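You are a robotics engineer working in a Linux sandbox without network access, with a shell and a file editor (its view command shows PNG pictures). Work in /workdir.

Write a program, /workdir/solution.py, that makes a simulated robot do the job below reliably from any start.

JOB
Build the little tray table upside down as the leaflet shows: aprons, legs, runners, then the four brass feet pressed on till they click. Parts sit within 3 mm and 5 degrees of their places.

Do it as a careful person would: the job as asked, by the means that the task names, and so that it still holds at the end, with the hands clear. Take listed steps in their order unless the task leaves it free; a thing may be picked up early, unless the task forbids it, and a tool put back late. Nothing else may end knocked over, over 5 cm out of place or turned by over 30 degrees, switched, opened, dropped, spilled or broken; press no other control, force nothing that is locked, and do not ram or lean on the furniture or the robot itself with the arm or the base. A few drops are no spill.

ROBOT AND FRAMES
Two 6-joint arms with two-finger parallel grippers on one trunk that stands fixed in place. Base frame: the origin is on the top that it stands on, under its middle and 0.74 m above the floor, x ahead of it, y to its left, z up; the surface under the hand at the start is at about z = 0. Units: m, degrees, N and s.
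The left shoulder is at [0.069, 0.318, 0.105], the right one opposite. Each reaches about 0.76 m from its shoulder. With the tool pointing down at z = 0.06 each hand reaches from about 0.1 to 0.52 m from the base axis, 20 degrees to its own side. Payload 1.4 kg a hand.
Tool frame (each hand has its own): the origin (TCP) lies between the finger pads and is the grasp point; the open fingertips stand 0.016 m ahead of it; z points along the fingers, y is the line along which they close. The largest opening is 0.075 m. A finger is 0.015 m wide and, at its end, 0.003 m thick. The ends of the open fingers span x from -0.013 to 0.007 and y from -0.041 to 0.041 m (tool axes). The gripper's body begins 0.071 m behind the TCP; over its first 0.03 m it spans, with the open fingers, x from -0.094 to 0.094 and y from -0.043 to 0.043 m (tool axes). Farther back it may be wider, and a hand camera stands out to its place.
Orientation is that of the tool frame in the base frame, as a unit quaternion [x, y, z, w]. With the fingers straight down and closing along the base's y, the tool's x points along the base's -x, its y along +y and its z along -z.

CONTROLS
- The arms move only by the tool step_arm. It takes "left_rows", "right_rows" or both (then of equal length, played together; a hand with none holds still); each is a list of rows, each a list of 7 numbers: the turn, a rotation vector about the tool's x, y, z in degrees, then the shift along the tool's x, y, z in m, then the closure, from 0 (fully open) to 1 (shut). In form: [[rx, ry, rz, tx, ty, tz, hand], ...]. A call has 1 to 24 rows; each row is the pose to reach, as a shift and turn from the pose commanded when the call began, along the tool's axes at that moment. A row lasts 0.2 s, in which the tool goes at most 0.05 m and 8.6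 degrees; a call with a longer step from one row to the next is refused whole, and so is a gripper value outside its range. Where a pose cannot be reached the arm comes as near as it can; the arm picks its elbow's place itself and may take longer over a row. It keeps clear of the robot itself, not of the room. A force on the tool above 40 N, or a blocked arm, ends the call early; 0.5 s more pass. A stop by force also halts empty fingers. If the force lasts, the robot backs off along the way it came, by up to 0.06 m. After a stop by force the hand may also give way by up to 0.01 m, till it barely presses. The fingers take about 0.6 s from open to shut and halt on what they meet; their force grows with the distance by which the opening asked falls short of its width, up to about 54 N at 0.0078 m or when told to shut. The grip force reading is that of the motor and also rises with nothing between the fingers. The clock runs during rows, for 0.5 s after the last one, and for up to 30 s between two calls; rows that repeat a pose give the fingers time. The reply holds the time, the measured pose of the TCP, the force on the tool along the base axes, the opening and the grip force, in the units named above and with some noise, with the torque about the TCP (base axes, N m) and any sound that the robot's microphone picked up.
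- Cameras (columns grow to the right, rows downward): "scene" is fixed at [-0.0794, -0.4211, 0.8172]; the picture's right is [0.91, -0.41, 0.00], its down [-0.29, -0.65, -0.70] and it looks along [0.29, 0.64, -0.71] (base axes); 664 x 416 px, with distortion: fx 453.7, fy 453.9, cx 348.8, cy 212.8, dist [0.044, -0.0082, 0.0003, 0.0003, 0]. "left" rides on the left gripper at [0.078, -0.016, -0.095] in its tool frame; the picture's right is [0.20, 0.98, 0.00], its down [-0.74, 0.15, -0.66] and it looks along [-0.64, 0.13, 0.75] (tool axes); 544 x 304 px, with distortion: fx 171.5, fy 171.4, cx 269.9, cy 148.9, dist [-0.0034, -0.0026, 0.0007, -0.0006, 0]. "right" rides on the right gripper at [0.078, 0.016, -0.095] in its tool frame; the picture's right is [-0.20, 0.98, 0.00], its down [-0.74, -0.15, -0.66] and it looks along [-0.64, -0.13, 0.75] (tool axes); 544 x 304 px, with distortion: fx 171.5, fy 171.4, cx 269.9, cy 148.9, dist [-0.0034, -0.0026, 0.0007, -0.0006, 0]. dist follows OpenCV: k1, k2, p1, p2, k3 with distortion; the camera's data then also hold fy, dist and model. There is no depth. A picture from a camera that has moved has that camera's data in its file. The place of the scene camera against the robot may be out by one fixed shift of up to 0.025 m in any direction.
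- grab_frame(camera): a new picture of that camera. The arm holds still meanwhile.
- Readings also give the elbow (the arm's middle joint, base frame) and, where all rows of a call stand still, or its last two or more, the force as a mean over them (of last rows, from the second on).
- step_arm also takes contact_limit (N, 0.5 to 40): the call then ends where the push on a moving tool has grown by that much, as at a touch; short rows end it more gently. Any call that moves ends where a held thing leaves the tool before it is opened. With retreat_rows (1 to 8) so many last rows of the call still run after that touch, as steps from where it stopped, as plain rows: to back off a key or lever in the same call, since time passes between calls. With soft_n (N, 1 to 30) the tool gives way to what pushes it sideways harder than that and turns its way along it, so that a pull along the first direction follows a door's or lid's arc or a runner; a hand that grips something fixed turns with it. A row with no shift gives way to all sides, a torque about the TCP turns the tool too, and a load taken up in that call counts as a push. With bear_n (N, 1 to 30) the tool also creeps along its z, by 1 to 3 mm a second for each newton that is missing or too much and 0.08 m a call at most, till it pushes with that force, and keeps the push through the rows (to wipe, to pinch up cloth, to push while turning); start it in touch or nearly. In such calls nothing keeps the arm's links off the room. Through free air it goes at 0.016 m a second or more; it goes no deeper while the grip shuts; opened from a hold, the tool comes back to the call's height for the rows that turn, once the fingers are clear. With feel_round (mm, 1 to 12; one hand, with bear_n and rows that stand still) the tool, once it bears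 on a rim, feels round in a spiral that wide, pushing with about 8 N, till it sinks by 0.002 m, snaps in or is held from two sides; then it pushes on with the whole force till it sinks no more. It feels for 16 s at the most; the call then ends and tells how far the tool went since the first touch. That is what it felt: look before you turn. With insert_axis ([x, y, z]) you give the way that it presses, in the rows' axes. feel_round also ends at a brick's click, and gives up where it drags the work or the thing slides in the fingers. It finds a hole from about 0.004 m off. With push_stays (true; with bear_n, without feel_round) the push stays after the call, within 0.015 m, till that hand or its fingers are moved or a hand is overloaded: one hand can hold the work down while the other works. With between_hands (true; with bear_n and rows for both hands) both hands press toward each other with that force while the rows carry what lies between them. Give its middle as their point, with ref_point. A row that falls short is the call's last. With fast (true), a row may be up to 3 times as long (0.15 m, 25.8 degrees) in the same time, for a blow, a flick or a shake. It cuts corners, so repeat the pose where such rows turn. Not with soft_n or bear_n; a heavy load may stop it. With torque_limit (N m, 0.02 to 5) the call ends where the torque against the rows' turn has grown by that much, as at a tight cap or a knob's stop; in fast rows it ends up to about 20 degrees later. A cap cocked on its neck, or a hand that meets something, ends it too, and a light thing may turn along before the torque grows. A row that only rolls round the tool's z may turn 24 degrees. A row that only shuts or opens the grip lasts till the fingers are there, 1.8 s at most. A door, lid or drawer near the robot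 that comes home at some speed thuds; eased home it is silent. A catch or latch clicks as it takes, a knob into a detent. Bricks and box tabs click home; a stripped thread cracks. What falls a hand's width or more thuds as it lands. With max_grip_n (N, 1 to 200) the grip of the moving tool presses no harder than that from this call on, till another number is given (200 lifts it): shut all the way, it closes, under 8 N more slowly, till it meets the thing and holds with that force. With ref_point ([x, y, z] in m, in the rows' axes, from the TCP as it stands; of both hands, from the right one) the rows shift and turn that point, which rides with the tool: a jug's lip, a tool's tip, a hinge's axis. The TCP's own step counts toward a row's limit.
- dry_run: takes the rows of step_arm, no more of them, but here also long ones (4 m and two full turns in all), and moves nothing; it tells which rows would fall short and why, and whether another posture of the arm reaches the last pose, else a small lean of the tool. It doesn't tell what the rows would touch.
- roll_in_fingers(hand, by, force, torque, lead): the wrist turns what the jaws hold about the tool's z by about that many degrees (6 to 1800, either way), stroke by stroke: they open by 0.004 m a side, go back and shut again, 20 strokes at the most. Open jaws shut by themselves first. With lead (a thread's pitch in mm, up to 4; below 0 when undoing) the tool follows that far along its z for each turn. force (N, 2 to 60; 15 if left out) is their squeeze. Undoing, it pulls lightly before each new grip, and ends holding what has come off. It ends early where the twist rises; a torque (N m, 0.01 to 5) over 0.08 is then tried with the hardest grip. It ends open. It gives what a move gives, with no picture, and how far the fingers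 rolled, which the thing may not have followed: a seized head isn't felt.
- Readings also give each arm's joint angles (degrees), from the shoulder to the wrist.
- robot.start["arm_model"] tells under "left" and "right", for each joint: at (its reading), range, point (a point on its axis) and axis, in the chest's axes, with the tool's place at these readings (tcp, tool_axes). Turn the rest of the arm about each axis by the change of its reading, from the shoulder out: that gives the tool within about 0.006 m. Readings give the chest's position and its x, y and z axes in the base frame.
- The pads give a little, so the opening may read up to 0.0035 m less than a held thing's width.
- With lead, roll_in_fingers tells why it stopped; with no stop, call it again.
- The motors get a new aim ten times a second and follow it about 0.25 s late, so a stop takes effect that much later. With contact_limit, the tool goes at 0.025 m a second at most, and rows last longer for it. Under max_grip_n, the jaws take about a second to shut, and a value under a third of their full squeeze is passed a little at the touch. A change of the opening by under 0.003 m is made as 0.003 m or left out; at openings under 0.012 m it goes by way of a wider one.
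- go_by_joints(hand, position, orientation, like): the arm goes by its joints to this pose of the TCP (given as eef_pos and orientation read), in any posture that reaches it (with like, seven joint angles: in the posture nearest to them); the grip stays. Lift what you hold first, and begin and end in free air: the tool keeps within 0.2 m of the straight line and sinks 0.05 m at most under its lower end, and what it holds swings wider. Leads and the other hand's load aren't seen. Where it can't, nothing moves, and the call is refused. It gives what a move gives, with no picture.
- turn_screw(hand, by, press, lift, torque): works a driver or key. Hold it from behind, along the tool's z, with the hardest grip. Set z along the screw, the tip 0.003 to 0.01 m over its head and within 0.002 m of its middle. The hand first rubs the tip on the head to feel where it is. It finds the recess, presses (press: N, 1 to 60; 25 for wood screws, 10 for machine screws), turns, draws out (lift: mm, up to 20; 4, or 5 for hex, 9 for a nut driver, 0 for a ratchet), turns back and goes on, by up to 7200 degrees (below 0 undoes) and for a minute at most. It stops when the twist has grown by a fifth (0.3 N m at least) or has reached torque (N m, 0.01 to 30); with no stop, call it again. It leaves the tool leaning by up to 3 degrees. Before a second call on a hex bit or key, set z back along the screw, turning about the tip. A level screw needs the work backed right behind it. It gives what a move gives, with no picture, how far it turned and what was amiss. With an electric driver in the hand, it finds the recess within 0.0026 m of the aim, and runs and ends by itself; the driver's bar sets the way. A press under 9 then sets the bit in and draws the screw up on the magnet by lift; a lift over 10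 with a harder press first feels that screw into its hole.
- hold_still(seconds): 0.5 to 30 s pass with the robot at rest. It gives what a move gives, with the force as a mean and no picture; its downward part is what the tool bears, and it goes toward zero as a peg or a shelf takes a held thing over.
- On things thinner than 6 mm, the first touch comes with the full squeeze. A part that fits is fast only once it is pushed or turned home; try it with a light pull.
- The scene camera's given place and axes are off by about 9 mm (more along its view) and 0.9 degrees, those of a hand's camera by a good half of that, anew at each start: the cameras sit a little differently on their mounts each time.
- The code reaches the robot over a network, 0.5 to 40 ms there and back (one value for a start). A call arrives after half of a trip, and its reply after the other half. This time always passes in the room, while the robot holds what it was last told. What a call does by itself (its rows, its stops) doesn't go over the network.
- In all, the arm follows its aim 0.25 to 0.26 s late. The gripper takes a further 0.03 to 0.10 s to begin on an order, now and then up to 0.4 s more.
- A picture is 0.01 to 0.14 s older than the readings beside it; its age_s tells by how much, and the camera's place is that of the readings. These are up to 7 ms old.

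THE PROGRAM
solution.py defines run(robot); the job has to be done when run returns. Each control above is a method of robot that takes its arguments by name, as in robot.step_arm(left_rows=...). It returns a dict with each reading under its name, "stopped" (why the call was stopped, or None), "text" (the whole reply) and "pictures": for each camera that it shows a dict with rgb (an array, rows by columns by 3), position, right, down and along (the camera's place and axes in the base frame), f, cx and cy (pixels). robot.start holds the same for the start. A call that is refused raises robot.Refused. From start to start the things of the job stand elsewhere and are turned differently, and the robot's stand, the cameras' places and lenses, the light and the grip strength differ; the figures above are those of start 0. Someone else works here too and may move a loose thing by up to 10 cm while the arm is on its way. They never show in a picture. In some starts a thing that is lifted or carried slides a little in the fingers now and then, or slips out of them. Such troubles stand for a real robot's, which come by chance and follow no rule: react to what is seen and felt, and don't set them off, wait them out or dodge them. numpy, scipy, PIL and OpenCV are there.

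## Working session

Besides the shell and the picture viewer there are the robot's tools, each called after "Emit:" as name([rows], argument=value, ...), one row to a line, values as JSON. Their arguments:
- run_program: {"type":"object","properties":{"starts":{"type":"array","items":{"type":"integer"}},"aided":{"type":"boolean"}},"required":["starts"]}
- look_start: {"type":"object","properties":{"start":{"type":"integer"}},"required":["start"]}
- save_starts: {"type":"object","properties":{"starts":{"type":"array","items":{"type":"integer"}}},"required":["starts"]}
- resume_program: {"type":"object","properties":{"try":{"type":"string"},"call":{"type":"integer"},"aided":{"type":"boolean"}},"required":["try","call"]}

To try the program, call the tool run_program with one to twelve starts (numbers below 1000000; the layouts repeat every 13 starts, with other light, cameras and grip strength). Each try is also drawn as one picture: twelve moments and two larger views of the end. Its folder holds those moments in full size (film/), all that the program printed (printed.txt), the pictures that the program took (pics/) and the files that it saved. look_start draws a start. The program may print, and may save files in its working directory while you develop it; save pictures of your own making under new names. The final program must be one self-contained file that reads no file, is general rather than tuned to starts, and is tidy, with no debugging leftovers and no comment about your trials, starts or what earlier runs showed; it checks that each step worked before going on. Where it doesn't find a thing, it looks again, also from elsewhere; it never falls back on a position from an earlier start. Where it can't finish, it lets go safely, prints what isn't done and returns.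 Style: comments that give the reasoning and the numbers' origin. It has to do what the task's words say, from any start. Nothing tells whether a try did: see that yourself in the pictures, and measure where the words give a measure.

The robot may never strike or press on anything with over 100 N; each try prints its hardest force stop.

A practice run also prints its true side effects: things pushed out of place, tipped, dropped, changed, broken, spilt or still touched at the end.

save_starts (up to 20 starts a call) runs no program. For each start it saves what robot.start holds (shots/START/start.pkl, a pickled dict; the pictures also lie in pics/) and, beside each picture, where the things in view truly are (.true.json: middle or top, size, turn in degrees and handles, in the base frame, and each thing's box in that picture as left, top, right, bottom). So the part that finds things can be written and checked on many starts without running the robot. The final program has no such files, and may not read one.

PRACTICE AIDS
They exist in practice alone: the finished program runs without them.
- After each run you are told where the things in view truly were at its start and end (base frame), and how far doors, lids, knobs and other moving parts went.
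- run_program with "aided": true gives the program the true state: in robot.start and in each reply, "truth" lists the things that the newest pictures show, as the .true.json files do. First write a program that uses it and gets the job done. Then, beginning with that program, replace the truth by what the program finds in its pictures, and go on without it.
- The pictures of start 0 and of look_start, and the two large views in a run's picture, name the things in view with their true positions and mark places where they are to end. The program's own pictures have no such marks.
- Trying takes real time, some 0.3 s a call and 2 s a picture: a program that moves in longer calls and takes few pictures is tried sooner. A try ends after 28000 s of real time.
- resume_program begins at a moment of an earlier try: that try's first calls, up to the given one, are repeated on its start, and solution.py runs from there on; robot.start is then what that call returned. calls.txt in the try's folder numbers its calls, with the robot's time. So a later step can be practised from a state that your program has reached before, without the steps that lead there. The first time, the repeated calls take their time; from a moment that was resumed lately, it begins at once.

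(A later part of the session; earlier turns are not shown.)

```bash
cd /workdir && ls src dev runs && wc -l src/* dev/*.py && cat src/a_geometry.py src/b_shapes.py
```

```text
dev:
base.py
build.sh
c1.py
c2.py
c3.py
c4.py
cal.pkl
crop.py
div.py
e1.py
e2.py
e3.py
e4.py
ed.py
f1.py
f2.py
fake.py
kin0.py
l1.py
l2.py
legfits.pkl
lib.py
m1.py
m2.py
m3.py
m4.py
m5.py
m6.py
m7.py
meas.pkl
mont.py
n1.py
n2.py
n3.py
n4.py
n5.py
n6.py
n7.py
p1.py
rec.py
s1.py
show.py
t.py
t1.py
t2.py
t3.py
t4.py
v1.py
x1.py
x2.py
x3.py

runs:
002_start2
003_start0
004_start2
005_start1
005_start10
005_start4
006_start1
007_start1
008_start13
008_start14
008_start15
008_start16
008_start17
008_start18
008_start19
008_start20
008_start21
008_start22
008_start24
009_start13
009_start14
009_start15
009_start22
010_start13
010_start22
011_start13
011_start14
011_start15
011_start18
011_start19
011_start22

src:
a_geometry.py
b_shapes.py
c_vision.py
d_filter.py
e_motion.py
g_plan.py
h_work.py
   180 src/a_geometry.py
   186 src/b_shapes.py
   170 src/c_vision.py
   217 src/d_filter.py
   209 src/e_motion.py
    64 src/g_plan.py
   249 src/h_work.py
    64 dev/base.py
    13 dev/c1.py
    29 dev/c2.py
    18 dev/c3.py
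     9 dev/c4.py
     9 dev/crop.py
    13 dev/div.py
    30 dev/e1.py
    58 dev/e2.py
    39 dev/e3.py
    38 dev/e4.py
     7 dev/ed.py
     8 dev/f1.py
    13 dev/f2.py
    24 dev/fake.py
    19 dev/kin0.py
    12 dev/l1.py
     7 dev/l2.py
    49 dev/lib.py
    57 dev/m1.py
    49 dev/m2.py
    32 dev/m3.py
    35 dev/m4.py
    10 dev/m5.py
    11 dev/m6.py
    10 dev/m7.py
    10 dev/mont.py
     7 dev/n1.py
    30 dev/n2.py
    18 dev/n3.py
    46 dev/n4.py
    11 dev/n5.py
    14 dev/n6.py
    39 dev/n7.py
    32 dev/p1.py
    37 dev/rec.py
    29 dev/s1.py
    21 dev/show.py
     9 dev/t.py
    17 dev/t1.py
     7 dev/t2.py
    27 dev/t3.py
    41 dev/t4.py
   139 dev/v1.py
    19 dev/x1.py
    49 dev/x2.py
    11 dev/x3.py
  2551 total
"""Build the little tray table upside down: aprons, legs, runners, feet.

The joint readings are off by up to 2 cm while the parts fit to 0.6 mm, so everything is measured
with the hand cameras.  Outline models of the parts are fitted to the pictures, and one Kalman
filter keeps the poses of the parts together with the errors of both arms.  A part is picked by
sight, measured in the fingers, lined up over its place by sight and eased in with a small wiggle.

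Units: m, rad.  Poses are 4 x 4 matrices; small changes of a pose are twists (turn, shift).
"""
import itertools

import cv2
import numpy as np
from scipy.spatial.transform import Rotation

DEG, MM = np.pi / 180, 1e-3
X, Y, Z = 0, 1, 2
UP = np.array([0.0, 0.0, 1.0])


# ------------------------------------------------------------------------------------ geometry

def turn(axis, angle):
    """The pose(s) turned by angle about a coordinate axis."""
    angle = np.asarray(angle, float)
    T = np.zeros(angle.shape + (4, 4)) + np.eye(4)
    i, j = (axis + 1) % 3, (axis + 2) % 3
    T[..., i, i] = T[..., j, j] = np.cos(angle)
    T[..., j, i] = np.sin(angle)
    T[..., i, j] = -np.sin(angle)
    return T


def shift(x=0.0, y=0.0, z=0.0):
    """The pose(s) shifted along the coordinate axes."""
    T = np.zeros(np.broadcast(x, y, z).shape + (4, 4)) + np.eye(4)
    T[..., 0, 3], T[..., 1, 3], T[..., 2, 3] = x, y, z
    return T


def inv(T):
    U = T.copy()
    U[..., :3, :3] = np.swapaxes(T[..., :3, :3], -1, -2)
    U[..., :3, 3:] = -U[..., :3, :3] @ T[..., :3, 3:]
    return U


def carry(T, points):
    """Points (n x 3) of a frame, as seen from outside when the frame has the pose(s) T."""
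    return points @ np.swapaxes(T[..., :3, :3], -1, -2) + T[..., None, :3, 3]


def delta(twist_):
    T = shift(*twist_[3:])
    T[:3, :3] = cv2.Rodrigues(np.array(twist_[:3], float))[0]
    return T


def twist(T):
    return np.r_[cv2.Rodrigues(np.array(T[:3, :3]))[0].ravel(), T[:3, 3]]


def adjoint(T):
    """Takes a twist in the frame T to the same twist in the outer frame."""
    A = np.zeros((6, 6))
    A[:3, :3] = A[3:, 3:] = T[:3, :3]
    A[3:, :3] = np.cross(T[:3, 3], T[:3, :3].T).T
    return A


def spread(degrees, millimetres):
    """The covariance of a twist with these standard deviations (one or three of each)."""
    return np.diag(np.r_[np.multiply(degrees, [DEG] * 3), np.multiply(millimetres, [MM] * 3)] ** 2)


def norm(v):
    return np.linalg.norm(v, axis=-1)


def unit(v):
    return v / (norm(v)[..., None] + 1e-12)


def grid(*axes):
    """All combinations of the given values, one to a row."""
    return np.stack(np.meshgrid(*axes, indexing="ij"), -1).reshape(-1, len(axes)).astype(float)


class Boxes:
    """Boxes in space, each a pose and its three half sizes."""

    def __init__(self, boxes):
        self.boxes = boxes
        self.into = inv(np.array([pose for pose, _ in boxes]).reshape(-1, 4, 4))
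        self.half = np.array([half for _, half in boxes]).reshape(-1, 1, 3)

    def distance(self, points):
        """From each box (first axis) to each point; below zero inside it."""
        d = np.abs(carry(self.into, points.reshape(-1, 3))) - self.half
        x, y, z = np.moveaxis(d, -1, 0)
        outside = np.sqrt(np.maximum(x, 0) ** 2 + np.maximum(y, 0) ** 2 + np.maximum(z, 0) ** 2)
        return (outside + np.minimum(np.maximum(np.maximum(x, y), z), 0)).reshape(len(d), *points.shape[:-1])

    def near(self, balls, reach):
        """Those of the boxes that may come within reach of these balls (centre and radius)."""
        points = balls.reshape(-1, 4)[:, :3]
        cells = np.unique(np.rint(points / 0.04).astype(np.int16).copy().view("i2,i2,i2")).view(np.int16)
        close = self.distance(cells.reshape(-1, 3) * 0.04).min(1) < reach + 0.035 + balls[..., 3].max()
        return Boxes([box for box, keep in zip(self.boxes, close) if keep])

    def hide(self, eye, points, grow):
        """Which points have a box, grown on all sides, between them and the eye."""
        start = carry(self.into, eye[None])
        way = carry(self.into, points) - start + 1e-12
        a, b = (-self.half - grow - start) / way, (self.half + grow - start) / way
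        enter, leave = np.minimum(a, b).max(-1), np.maximum(a, b).min(-1)
        return ((enter < leave) & (enter < 1) & (leave > 0)).any(0)


# ---------------------------------------------------------------------------------- kinematics
# The six joints are counted alike for both arms: swing, shoulder, elbow, wrist pitch, wrist roll
# and spin.  Link lengths and ranges are those of robot.start["arm_model"].

SIDES = {"left": 1, "right": -1}
UPPER_ARM, FOREARM, WRIST = 0.264, (0.245, 0.06), 0.074
FINGERS_DOWN = turn(Y, np.pi)
FLANGE_TO_TOOL = FINGERS_DOWN @ shift(0.044, 0, 0.1663)
LINKS = [np.eye(4), shift(0.02), shift(z=UPPER_ARM) @ turn(Y, -np.pi / 2),
         shift(FOREARM[0], 0, FOREARM[1]) @ turn(Y, -np.pi / 2), shift(z=-WRIST), np.eye(4)]
JOINT_AXES = [Z, Y, Y, Y, X, Z]
# The ranges, cut down to where the arm is neither stretched nor folded nor pointing backward.
LOWEST = np.array([-115, -55, 28, -86, -70, -116]) * DEG
HIGHEST = np.array([115, 85, 165, 86, 70, 116]) * DEG


def arm_base(side):
    return shift(0.06, 0.3 * SIDES[side], 0.105)


def chain(base, q):
    """The frames of the six joints and of the tool for joint angles q (... x 6)."""
    frames, T = [], base
    for k in range(6):
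        T = T @ LINKS[k] @ turn(JOINT_AXES[k], q[..., k])
        frames.append(T)
    return frames + [T @ FLANGE_TO_TOOL]


def solve(base, tool):
    """The joint angles for tool pose(s), elbow up.  Out of reach they are out of range."""
    flange = inv(base) @ tool @ inv(FLANGE_TO_TOOL)
    x, y, z = np.moveaxis(flange[..., :3, 3], -1, 0)
    swing = np.arctan2(y, x)
    R = turn(Z, -swing) @ flange
    pitch = np.arctan2(R[..., 0, 2], R[..., 2, 2])
    roll = np.arcsin(np.clip(-R[..., 1, 2], -1, 1))
    spin = np.arctan2(R[..., 1, 0], R[..., 1, 1])
    out, up = np.hypot(x, y) - 0.02 + WRIST * np.sin(pitch), z + WRIST * np.cos(pitch)
    d, a, b = np.hypot(out, up), UPPER_ARM, np.hypot(*FOREARM)
    shoulder = np.arctan2(out, up) - np.arccos(np.clip((d * d + a * a - b * b) / (2 * a * d), -1, 1))
    elbow = np.arccos(np.clip((d * d - a * a - b * b) / (2 * a * b), -1, 1)) + np.arctan2(FOREARM[1], FOREARM[0])
    return np.stack([swing, shoulder, elbow, pitch + np.pi - shoulder - elbow, roll, spin], -1)


def joint_twists(frames):
    """The twist (in the base frame, 6 x 6, a column each) that one radian of each joint gives."""
    axes = np.array([T[:3, axis] for T, axis in zip(frames, JOINT_AXES)])
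    points = np.array([T[:3, 3] for T in frames[:6]])
    return np.vstack([axes.T, np.cross(points, axes).T])


def weight_torques(frames):
    """What the arm's weight does to each joint (N m); the masses are rough, only the form counts."""
    twists, torques = joint_twists(frames), np.zeros(6)
    for link, kg, point in ((1, 1.3, (0, 0, 0.13)), (2, 1.4, (0.16, 0, 0.04)), (5, 1.0, (0, 0, -0.046))):
        x, y, _ = carry(frames[link], np.array([point]))[0]
        torques[:link + 1] -= 9.81 * kg * (twists[0] * y - twists[1] * x + twists[5])[:link + 1]
    return torques


# -------------------------------------------------------------------------------------- shapes
# All sizes were measured from close pictures of the parts.  A part's origin is the middle of its
# underside, x runs along it (for a leg, along its slot) and z is up as it will sit in the table.

# How log(red, green, blue) changes on stepping over an edge, out of the thing.
OFF_DARK_WOOD = (-0.5, 0.9, 0.0)
OFF_YELLOW = (0.0, -1.0, 1.0)
OFF_SHADE = (0.6, 0.4, 0.0)
ANY_CHANGE = (0.0, 0.0, 0.0)


class Shape:
    """A thing's edges as sample points (for fitting) and its bulk as boxes (for hiding and hitting)."""

    def __init__(self, name, colour, step=3 * MM):
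        self.name, self.colour, self.step = name, np.array(colour), step
        self.boxes, self.cores = [], []      # cores lie inside it and hide its own far edges
        self.sharp = np.zeros((0, 5, 3))     # point, direction, the two faces' normals, colour rule
        self.smooth = np.zeros((0, 2))       # radius and height on a round shaft along z

    def box(self, half_x, half_y, low, high):
        self.boxes.append((shift(z=(low + high) / 2), (half_x, half_y, (high - low) / 2)))

    def edge(self, a, b, face, other_face, colour=None):
        """A straight edge between two faces.  With a colour rule of its own it is a hollow's rim."""
        a, b = np.array(a, float), np.array(b, float)
        count = max(1, int(norm(b - a) / self.step))
        rule = ANY_CHANGE if colour is None else colour
        rows = [[a + (b - a) * (k + 0.5) / count, unit(b - a), face, other_face, rule] for k in range(count)]
        self.sharp = np.concatenate([self.sharp, rows])

    def loop(self, corners, height, face, hollow=False):
        """The level edges round a polygon that is listed counterclockwise."""
        corners = [np.array([x, y, height]) for x, y in corners]
        for a, b in zip(corners, corners[1:] + corners[:1]):
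            wall = np.cross(unit(b - a), UP)
            self.edge(a, b, face * UP, wall, OFF_SHADE if hollow else None)

    def ring(self, radius, height, face, x=0.0, count=16, hollow=False):
        # The sides of a polygon drawn round the circle touch it at their middles.
        angles = np.arange(count) * 2 * np.pi / count
        radius /= np.cos(np.pi / count)
        self.loop(list(zip(x + radius * np.cos(angles), radius * np.sin(angles))), height, face, hollow)

    def posts(self, half_x, half_y, low, high):
        for sx, sy in grid((1, -1), (1, -1)):
            self.edge((sx * half_x, sy * half_y, low), (sx * half_x, sy * half_y, high), (sx, 0, 0), (0, sy, 0))

    def edges(self, eye):
        """Points, directions, outward normals and colour rules of the edges that face the eye."""
        point, along, face, other, rule = np.moveaxis(self.sharp, 1, 0)
        sight = unit(eye - point)
        a, b = (sight * face).sum(1), (sight * other).sum(1)
        rim = rule.any(1)
        front, back = np.maximum(a, b), np.minimum(a, b)
        # A face seen almost edge-on is too thin for its inner edge to be told from the outer one.
        seen = np.where(rim, a > 0.15, (front > 0) & ((back <= 0) | (back > 0.1)))
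        outward = np.where(rim[:, None], other, face + other)
        rule = np.where((~rim & (back <= 0))[:, None], self.colour, rule)
        found = [np.stack([point, along, outward, rule], 1)[seen]]
        radius, height = self.smooth.T
        off_axis = np.hypot(eye[X], eye[Y])
        if len(radius) and off_axis > 3 * radius.max():
            for side in (1, -1):
                angle = np.arctan2(eye[Y], eye[X]) + side * np.arccos(radius / off_axis)
                out = np.c_[np.cos(angle), np.sin(angle), 0 * angle]
                found.append(np.stack([out * radius[:, None] + UP * height[:, None],
                                       0 * out + UP, out, 0 * out + self.colour], 1))
        return np.concatenate(found)


def rectangle(half_x, half_y, x=0.0, y=0.0):
    return [(x + half_x, y - half_y), (x + half_x, y + half_y), (x - half_x, y + half_y), (x - half_x, y - half_y)]


TOP_HEIGHT, GROOVE_DEPTH = 0.018, 0.007
APRON_HEIGHT, LEG_SHOULDER, LEG_HEIGHT, RUNNER_HEIGHT, FOOT_HEIGHT = 0.032, 0.096, 0.117, 0.012, 0.013
LEG_X, LEG_Y, SHORT_APRON_X = 0.082, 0.066, 0.108       # the places in the top's frame


def top_shape():
    shape = Shape("top", OFF_DARK_WOOD)
    shape.box(0.13, 0.095, 0, TOP_HEIGHT)
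    half = [(0.13, -0.08), (0.13, 0.08), (0.115, 0.095), (-0.115, 0.095)]
    outline = half + [(-x, -y) for x, y in half]
    shape.loop(outline, TOP_HEIGHT, 1)
    groove, pocket = 0.0046, 0.0117
    near, far = LEG_X - pocket, LEG_X + pocket
    half = [(near, -groove), (near, -pocket), (far, -pocket), (far, -groove), (0.1006, -groove)]
    half += [(x, -y) for x, y in half[::-1]]
    for side in (1, -1):
        shape.loop([(s * x, s * y + side * LEG_Y) for s in (1, -1) for x, y in half], TOP_HEIGHT, 1, hollow=True)
        shape.loop(rectangle(groove, 0.0586, x=side * SHORT_APRON_X), TOP_HEIGHT, 1, hollow=True)
    return shape


def apron_shape(name, half_length, scallop):
    """A board whose upper edge has three scallops of that length between two flat ends."""
    shape, half = Shape(name, OFF_YELLOW, 2.5 * MM), 0.004
    shape.box(half_length, half, 0, APRON_HEIGHT)
    shape.loop(rectangle(half_length, half), 0, -1)
    shape.posts(half_length, half, 0, APRON_HEIGHT)
    x = np.arange(0.5, 15.1) / 10
    profile = np.c_[x * scallop, 0.028 - np.where(x < 0.5, 0.006, 0.004) * np.abs(np.cos(np.pi * x))]
    profile = np.r_[profile, [(1.5 * scallop + 0.002, APRON_HEIGHT), (half_length, APRON_HEIGHT)]]
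    for end in (1, -1):
        for (xa, za), (xb, zb) in zip(profile, profile[1:]):
            for side in (1, -1):
                shape.edge((end * xa, side * half, za), (end * xb, side * half, zb),
                           unit(np.array([end * (za - zb), 0, xb - xa])), (0, side, 0))
        for x, face in ((half_length, (end, 0, 0)), (profile[-2, 0], (-0.9 * end, 0, 0.45))):
            shape.edge((end * x, -half, APRON_HEIGHT), (end * x, half, APRON_HEIGHT), UP, face)
        shape.cores.append((shift(end * (half_length + profile[-2, 0]) / 2, 0, 0.016),
                            ((half_length - profile[-2, 0]) / 2 - MM, half - MM / 2, 0.015)))
    return shape


def leg_shape():
    shape, half, slot, block = Shape("leg", OFF_DARK_WOOD, 2.5 * MM), 0.011, 0.0046, 0.043
    shape.box(half, half, 0, block)
    shape.box(0.009, 0.009, block, LEG_SHOULDER)
    shape.box(0.005, 0.005, LEG_SHOULDER, LEG_HEIGHT)
    shape.cores = [(shift(z=z) @ turn(Z, angle), (r, r, h)) for angle in np.array([0, 30, 60]) * DEG
                   for z, r, h in ((0.069, 0.006, 0.026), (0.105, 0.003, 0.0105))]
    shape.posts(half, half, 0, block)
    shape.loop(rectangle(half, half), block, 1)
    for side in (1, -1):
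        shape.edge((-half, side * half, 0), (half, side * half, 0), -UP, (0, side, 0))
        for end in (1, -1):
            x, y = end * half, side * slot
            shape.edge((x, y, 0), (x, side * half, 0), -UP, (end, 0, 0))
            shape.edge((x, y, 0), (x, y, 0.032), (end, 0, 0), (0, -side, 0))
    shape.ring(0.009, LEG_SHOULDER, 1)
    shape.ring(0.0042, LEG_HEIGHT - 0.0006, 1, count=10)        # the middle of the peg's chamfer
    shape.smooth = np.array([(0.009, z * MM) for z in (50, 53, 56, 59, 69, 72, 75, 78, 88, 91, 93)]
                            + [(0.0048, z * MM) for z in range(99, 115, 2)])
    return shape


def runner_shape():
    shape = Shape("runner", OFF_YELLOW)
    shape.box(0.088, 0.012, 0, RUNNER_HEIGHT)
    shape.posts(0.088, 0.012, 0, RUNNER_HEIGHT)
    for height, face in ((0, -1), (RUNNER_HEIGHT, 1)):
        shape.loop(rectangle(0.088, 0.012), height, face)
        for end in (1, -1):
            shape.ring(0.0058, height, face, x=end * LEG_Y, count=20, hollow=True)
    return shape


def foot_shape():
    shape = Shape("foot", OFF_YELLOW)
    shape.box(0.009, 0.009, 0, FOOT_HEIGHT)
    shape.ring(0.009, 0, -1, count=24)
    shape.ring(0.0086, FOOT_HEIGHT - 0.0004, 1, count=24)       # the middle of the rounded edge
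    shape.smooth = np.array([(0.009, z * MM) for z in (1.5, 3.5, 5.5, 7.5, 9.5)])
    return shape


def fingers_shape(width):
    """The outline of the open fingers as the hand's own camera sees it, in the tool frame."""
    shape = Shape("fingers", OFF_SHADE)
    outer = [(5.8, 3.05, 14.8), (5.9, 7.7, -11.6), (5.8, 21.3, -43.9)]
    inner = [(2.0, 0.1, 16.1), (-5.6, 0.2, 16.0), (-18.4, 0.1, 1.5), (-55.9, 2.7, -39.5)]
    for side, (line, out) in itertools.product((1, -1), ((outer, 1), (inner, -1))):
        line = (np.array(line) * MM + (0, width / 2, 0)) * (1, side, 1)
        for a, b in zip(line, line[1:]):
            shape.edge(a, b, (1, 0, 0), (0, side * out, 0), OFF_SHADE)
    return shape


def gripper_hulls(width):
    """Convex pieces that together cover the gripper in its camera's picture."""
    tip = [(6, 0, 16), (6, 3, 16), (-6, 0, 16), (-6, 3, 16)]
    knee = [(6, 0, -12), (6, 8, -12), (-31, 0, -12)]
    root = [(6, 0, -48), (6, 24, -48), (6, 24, -69), (6, 0, -69), (-83, 2, -69)]
    hulls = [grid((-0.09, 0.007), (-0.05, 0.05), (-0.0605, -0.11))]
    for side, piece in itertools.product((1, -1), (tip + knee, knee + root)):
        hulls.append((np.array(piece) * MM + (0, width / 2, 0)) * (1, side, 1))
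    return hulls


TOP, LEG, RUNNER, FOOT = top_shape(), leg_shape(), runner_shape(), foot_shape()
LONG_APRON, SHORT_APRON = apron_shape("long apron", 0.1, 0.0427), apron_shape("short apron", 0.058, 0.028)
```

```bash
cd /workdir && cat src/c_vision.py src/d_filter.py
```

```text
# ------------------------------------------------------------------------------ fitting outlines

EDGE_STEP = 0.08        # a step in log colour that is as likely an edge as grain
EDGE_ERROR = 0.6        # px; well above the scatter of single points, since neighbours err alike


class View:
    """A hand camera's picture, with the joint angles and the opening at which it was taken."""

    def __init__(self, picture, arm, width):
        self.arm, self.width = arm, width
        self.lens = (picture["f"], picture["fy"], picture["cx"], picture["cy"], *picture["dist"][:4])
        self.q = solve(arm_base(arm.side), camera_pose(picture) @ inv(arm.nominal_mount))
        self.rgb = cv2.GaussianBlur(np.asarray(picture["rgb"], np.float32), (0, 0), 0.6)
        self.open = np.zeros(self.rgb.shape[:2], np.uint8)
        self.open[2:-2, 2:-2] = 1

    def mask_gripper(self):
        covered = np.zeros_like(self.open)
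        for hull in gripper_hulls(self.width):
            pixels = self.project(carry(inv(self.arm.mount()), hull))
            cv2.fillConvexPoly(covered, cv2.convexHull(np.rint(pixels).astype(np.int32)), 1)
        self.open[cv2.dilate(covered, np.ones((5, 5))) > 0] = 0

    def project(self, points):
        f, fy, cx, cy, k1, k2, p1, p2 = self.lens
        depth = np.maximum(points[..., 2], 1e-3)
        x, y = points[..., 0] / depth, points[..., 1] / depth
        r = np.minimum(x * x + y * y, 4)
        radial = 1 + k1 * r + k2 * r * r
        return np.stack([f * (x * radial + 2 * p1 * x * y + p2 * (r + 2 * x * x)) + cx,
                         fy * (y * radial + p1 * (r + 2 * y * y) + 2 * p2 * x * y) + cy], -1)

    def shows(self, pixels):
        rows, columns = self.open.shape
        return self.open[np.clip(pixels[..., 1] + 0.5, 0, rows - 1).astype(int),
                         np.clip(pixels[..., 0] + 0.5, 0, columns - 1).astype(int)] > 0

    def colours(self, pixels):
        return cv2.remap(self.rgb, pixels.astype(np.float32), None, cv2.INTER_LINEAR,
                         borderMode=cv2.BORDER_REPLICATE)


def camera_pose(picture):
    u, _, v = np.linalg.svd(np.array([picture["right"], picture["down"], picture["along"]]).T)
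    T = shift(*picture["position"])
    T[:3, :3] = u @ v
    return T


class Outline:
    """A shape's edge points as they fall in a view when it has the pose T in the camera's frame."""

    def __init__(self, view, shape, T, hiders):
        eye = inv(T)[:3, 3]
        point, along, outward, rule = np.moveaxis(shape.edges(eye), 1, 0)
        seen = carry(T, point)
        pixel = view.project(seen)
        keep = (seen[:, 2] > 0.02) & view.shows(pixel) & ~hiders.hide(np.zeros(3), seen, 1.8 * MM)
        keep &= ~Boxes(shape.cores).hide(eye, point, 0)
        point, along, outward, seen = point[keep], along[keep], outward[keep], seen[keep]
        self.view, self.pixel, self.rule = view, pixel[keep], rule[keep]
        rate = np.stack([view.project(seen + T[:3, k] * 1e-5) - self.pixel for k in range(3)], -1) * 1e5
        normal = unit(np.einsum("nij,nj->ni", rate, along))[:, ::-1] * (1, -1)
        slope = np.einsum("ni,nij->nj", normal, rate)
        sign = np.where((slope * outward).sum(1) < 0, -1, 1)[:, None]
        self.normal = normal * sign
        self.jacobian = np.c_[np.cross(point, slope), slope] * sign     # px outward for a twist

    def __len__(self):
        return len(self.pixel)

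    def scan(self, reach):
        """Across each point: offsets in half pixels, colours there, edge strength, and what is in sight."""
        offsets = np.arange(-reach - 1, reach + 1.01, 0.5)
        pixels = self.pixel[:, None] + self.normal[:, None] * offsets[:, None]
        aside = self.normal[:, None, ::-1] * (1, -1)
        colour = sum(self.view.colours(pixels + k * aside) for k in (-1, 0, 1)) / 3
        log = np.log(colour + 8)
        step = log[:, 4:] - log[:, :-4]
        # An edge that isn't of the expected colour still counts a little: glare hides colours.
        ruled = self.rule.any(1)[:, None]
        strength = np.maximum(np.einsum("nsk,nk->ns", step, self.rule), norm(step) * np.where(ruled, 0.1, 0.3))
        return offsets[2:-2], colour, strength, self.view.shows(pixels[:, 2:-2])

    def nearest_edges(self, reach):
        """The offset to the best edge within reach of each point, to a fraction of a pixel, and its weight."""
        offsets, colour, strength, _ = self.scan(reach + 1)
        # Blur is symmetric in light, not in grey levels; the power 1.5 leaves the least bias.
        light = colour ** 1.5
        slope = norm(light[:, 3:-1] - light[:, 1:-3])
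        strength = strength * peaks(slope)
        best = np.clip((strength * np.exp(-(offsets / reach) ** 2)).argmax(1), 1, len(offsets) - 2)
        rows = np.arange(len(self))
        before, at, after = (slope[rows, best + k] for k in (-1, 0, 1))
        between = np.clip((before - after) / (2 * (before - 2 * at + after) - 1e-9), -0.6, 0.6)
        return offsets[best] + 0.5 * between, belief(strength[rows, best])


def peaks(values):
    found = np.zeros(values.shape, bool)
    found[:, 1:-1] = (values[:, 1:-1] >= values[:, 2:]) & (values[:, 1:-1] > values[:, :-2])
    return found


def belief(strength):
    return strength ** 2 / (strength ** 2 + EDGE_STEP ** 2)


def search(outline, expected, cov, rng):
    """The twist that lays most of the outline on edges, by hill climbing from many draws of the prior."""
    J, information = outline.jacobian, np.linalg.inv(cov)
    reach = int(np.clip(3 * np.sqrt(np.median(((J @ cov) * J).sum(1))) + 3, 4, 45))
    offsets, _, strength, in_sight = outline.scan(reach)
    strength = strength * peaks(strength) * in_sight
    best = np.argsort(-strength, 1)[:, :8]
    weight, place = belief(np.take_along_axis(strength, best, 1)), offsets[best]
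    draws = expected + rng.standard_normal((160, 6)) @ np.linalg.cholesky(cov).T
    draws[0] = 0
    products, rows = (J[:, :, None] * J[:, None]).reshape(-1, 36), np.arange(len(J))
    for blur in [b for b in (4, 2, 1) if b <= reach / 2]:
        pull = weight[:, None] * np.exp(-0.5 * ((offsets[:, None] - place[:, None]) / blur) ** 2)
        goal, pull = np.take_along_axis(place, pull.argmax(2), 1), pull.max(2)
        pull[:, [0, -1]] = 0
        for step in range(5):
            at = np.clip(np.rint((draws @ J.T + reach) * 2), 0, 4 * reach).astype(int)
            w = pull[rows, at] * 0.3 / blur ** 2
            if step < 4:
                pulled = (w * goal[rows, at]) @ J + information @ expected
                draws = np.linalg.solve((w @ products).reshape(-1, 6, 6) + information, pulled[..., None])[..., 0]
        off = draws - expected
        score = 0.3 * (pull[rows, at] + 0.3 * ~in_sight[rows, at]).sum(1) - 0.5 * ((off @ information) * off).sum(1)
        draws = draws[np.argsort(-score)[:len(draws) // 2]]
    return draws[0]


class Fit:
    """A shape fitted to a view, starting from the pose expected in the camera's frame and its covariance."""

    FEWEST_POINTS = 12

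    def __init__(self, view, shape, expected, cov, hiders):
        self.pose, self.points, self.quality, self.surprise, self.merit = expected, 0, 0.0, 0.0, 0.0
        cov = cov + spread(0.01, 0.01)
        rng, information = np.random.default_rng(0), np.linalg.inv(cov)
        for reach in (None, None, None, 2, 2, 1.5):
            outline = Outline(view, shape, self.pose, hiders)
            if len(outline) < self.FEWEST_POINTS:
                return
            J, back = outline.jacobian, twist(inv(self.pose) @ expected)
            if reach is None:
                if np.median(((J @ cov) * J).sum(1)) > 0.5 ** 2:
                    self.pose = self.pose @ delta(search(outline, back, cov, rng))
                continue
            offset, weight = outline.nearest_edges(reach)
            x = np.zeros(6)
            for tolerance in (0.6 * reach, 0.4 * reach, 0.5, 0.4):
                w = weight / (1 + ((offset - J @ x) / tolerance) ** 2) ** 2 / EDGE_ERROR ** 2
                self.information = (J.T * w) @ J
                x = np.linalg.solve(self.information + information, (J.T * w) @ offset + information @ back)
            self.pose = self.pose @ delta(x)
        self.outline, self.support = outline, weight * (np.abs(offset - J @ x) < 0.8)
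        # Edges within a thing show only where the light happens to set them off, so they count less.
        self.points = len(outline)
        self.quality = np.average(self.support, weights=np.where(outline.rule.any(1), 1, 0.25))
        self.change = twist(inv(expected) @ self.pose)
        self.surprise = np.sqrt(self.change @ information @ self.change)
        self.merit = self.quality - 0.005 * self.surprise ** 2


# ---------------------------------------------------------------------------------- the filter

class Filter:
    """One Kalman filter over everything.  Each owner keeps its own mean and a block of the covariance."""

    def __init__(self):
        self.cov, self.owners = np.zeros((0, 0)), []

    def join(self, owner, cov):
        start, count = len(self.cov), len(cov)
        self.cov = np.pad(self.cov, (0, count))
        owner.block = slice(start, start + count)
        self.cov[owner.block, owner.block] = cov
        self.owners.append(owner)

    def leave(self, owner):
        start, count = owner.block.start, owner.block.stop - owner.block.start
        self.cov = np.delete(np.delete(self.cov, owner.block, 0), owner.block, 1)
        self.owners.remove(owner)
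        for other in self.owners:
            if other.block.start > start:
                other.block = slice(other.block.start - count, other.block.stop - count)

    def recast(self, owner, J, cov):
        """The owner's error becomes J times the present state, and a new part of this covariance."""
        self.cov[owner.block] = J @ self.cov
        self.cov[:, owner.block] = self.cov @ J.T
        self.loosen(owner, cov)

    def loosen(self, owner, cov):
        self.cov[owner.block, owner.block] += cov

    def rows(self, *blocks):
        """A Jacobian over the whole state from (owner, its columns) pairs."""
        J = np.zeros((6, len(self.cov)))
        for owner, columns in blocks:
            J[:, owner.block] += columns
        return J

    def update(self, J, expected_cov, change, information):
        """Take in a fit that moved by change from a prior of expected_cov and added this information."""
        gain = self.cov @ J.T
        step = gain @ np.linalg.solve(expected_cov, change)
        self.cov -= gain @ np.linalg.solve(np.eye(6) + information @ expected_cov, information) @ gain.T
        self.cov = (self.cov + self.cov.T) / 2
        for owner in self.owners:
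            owner.correct(step[owner.block])


class Thing:
    """Something with a pose: on the bench (no parent), set in the top, or in a hand."""

    def __init__(self, shape, pose, parent=None):
        self.shape, self.local, self.parent = shape, pose, parent

    def correct(self, step):
        self.local = self.local @ delta(step)

    @property
    def pose(self):
        return self.local if self.parent is None else self.parent.pose @ self.local

    def boxes(self, frame=np.eye(4)):
        pose = frame @ self.pose
        return [(pose @ centre, half) for centre, half in self.shape.boxes]


class ArmModel:
    """Where an arm truly is, given its readings.

    Its errors are: offsets of the joints, the stand of its base, the camera's seat on the gripper,
    bending under its weight, and play in the gears, which changes with every move.  Their likely
    sizes were measured on this kind of arm, with its camera against things of known place.
    """

    OFFSET, STAND, SEAT, BEND, PLAY = (slice(6 * k, 6 * k + 6) for k in range(5))
    PLAY_SIZE = np.array([0.11, 0.03, 0.03, 0.04, 0.05, 0.09]) * DEG

    def __init__(self, side, nominal_mount):
        self.side, self.nominal_mount = side, nominal_mount
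        self.errors = np.zeros(30)
        self.errors[self.STAND][Y] = -0.85 * DEG
        self.errors[self.BEND] = np.array([0, 0.03, 0.05, 0.65, 0.9, 0]) * DEG      # for each N m
        self.q = self.seen_at = np.zeros(6)

    def prior(self):
        return np.diag(np.r_[(np.array([0.6, 0.6, 0.6, 2.5, 1.7, 2.2]) * DEG) ** 2,
                             np.diag(spread(0.35, (11, 3.5, 2.5))), np.diag(spread(0.4, 4.5)),
                             (np.array([0, 0.05, 0.05, 0.3, 0.4, 0]) * DEG) ** 2, self.PLAY_SIZE ** 2])

    def correct(self, step):
        self.errors = self.errors + step

    def base(self):
        return arm_base(self.side) @ delta(self.errors[self.STAND])

    def mount(self):
        return delta(self.errors[self.SEAT]) @ self.nominal_mount

    def misreading(self, q):
        """True joint angles less the read ones."""
        torques = weight_torques(chain(arm_base(self.side), q))
        return self.errors[self.OFFSET] + self.errors[self.BEND] * torques + self.errors[self.PLAY]

    def tool(self, q):
        return chain(self.base(), q + self.misreading(q))[-1]

    @property
    def pose(self):
        return self.tool(self.q)

    def joints_for(self, tool):
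        """The readings at which the tool truly has this pose."""
        true = solve(self.base(), tool)
        return true - self.misreading(true - self.errors[self.OFFSET])

    def camera(self, q):
        """The camera's pose and the twists (base frame) that the arm's errors give it."""
        frames = chain(self.base(), q + self.misreading(q))
        joints = joint_twists(frames)
        columns = np.hstack([joints, adjoint(self.base()), adjoint(frames[-1]),
                             joints * weight_torques(frames), joints])
        return frames[-1] @ self.mount(), columns


class Scene:
    """The arms and the things, and how a picture corrects them."""

    # No picture is trusted beyond this: lenses and models have errors of their own.
    FLOOR = spread(0.03, 0.05)

    def __init__(self, arms):
        self.filter, self.arms, self.things = Filter(), arms, []
        for arm in arms:
            self.filter.join(arm, arm.prior())

    def add(self, shape, pose, cov, parent=None):
        thing = Thing(shape, pose, parent)
        self.filter.join(thing, cov)
        self.things.append(thing)
        return thing

    def remove(self, thing):
        self.filter.leave(thing)
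        self.things.remove(thing)

    def attach(self, thing, parent, kept=np.eye(6), cov=0.0):
        """Hand a thing over to another parent.  Of its error there, kept stays and cov is added."""
        J = self.rows(thing, 1) + self.rows(parent, -1)
        J = kept @ adjoint(inv(thing.pose)) @ J
        thing.local, thing.parent = inv(parent.pose) @ thing.pose if parent else thing.pose, parent
        self.filter.recast(thing, J, cov)

    def rows(self, owner, sign):
        """The twist (base frame) that the filter's errors give to a thing or to an arm's tool."""
        if owner is None:
            return 0.0
        if isinstance(owner, Thing):
            return self.filter.rows((owner, sign * adjoint(owner.pose))) + self.rows(owner.parent, sign)
        columns = owner.camera(owner.q)[1]
        columns[:, owner.SEAT] = 0
        return self.filter.rows((owner, sign * columns))

    def begin(self, view):
        """Before a new view: the play is partly forgotten, the more so the farther the arm has moved."""
        arm, cov = view.arm, self.filter.cov
        kept = 0.8 * np.exp(-np.abs(view.q - arm.seen_at).max() / (10 * DEG))
        play = np.arange(arm.block.start, arm.block.stop)[arm.PLAY]
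        cov[play] *= kept
        cov[:, play] *= kept
        cov[play, play] += (1 - kept ** 2) * arm.PLAY_SIZE ** 2
        arm.errors[arm.PLAY] *= kept
        arm.seen_at = view.q

    def expect(self, view, thing):
        """The thing's pose in the camera's frame and its Jacobian over the filter's state."""
        arm = view.arm
        blocks = [(thing, np.eye(6))] if thing in self.things else []
        if thing.parent is arm:
            columns = np.zeros((6, len(arm.errors)))
            columns[:, arm.SEAT] = -adjoint(inv(thing.local))
            return inv(arm.mount()) @ thing.local, self.filter.rows(*blocks, (arm, columns))
        camera, columns = arm.camera(view.q)
        if isinstance(thing.parent, Thing):
            blocks.append((thing.parent, adjoint(inv(thing.local))))
        return inv(camera) @ thing.pose, self.filter.rows(*blocks, (arm, -adjoint(inv(thing.pose)) @ columns))

    def hiders(self, view, thing):
        into = inv(view.arm.camera(view.q)[0])
        return Boxes([box for other in self.things if other is not thing for box in other.boxes(into)])

    def fit(self, view, thing, extra=0.0):
        """Fit without believing it yet; extra is the covariance of a move that the thing may have made."""
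        expected, J = self.expect(view, thing)
        cov = J @ self.filter.cov @ J.T + self.FLOOR + extra
        fit = Fit(view, thing.shape, expected, cov, self.hiders(view, thing))
        fit.thing, fit.rows, fit.cov, fit.extra = thing, J, cov, extra
        return fit

    def believe(self, fit):
        if np.any(fit.extra):
            self.filter.loosen(fit.thing, fit.extra)
        self.filter.update(fit.rows, fit.cov, fit.change, fit.information)

    def observe(self, view, thing, move=None, quality=0.4, only_moves=False):
        """Fit the thing and believe the fit if it is good.  A move is assumed only if it fits clearly better."""
        fit = self.fit(view, thing)
        if move is not None and fit.merit < 0.85:
            moved = self.fit(view, thing, move)
            if moved.merit > fit.merit + 0.1:
                fit = moved
        fit.good = fit.quality >= quality and fit.surprise < 6
        if fit.good and (fit.extra is move or not only_moves):
            self.believe(fit)
        return fit
```

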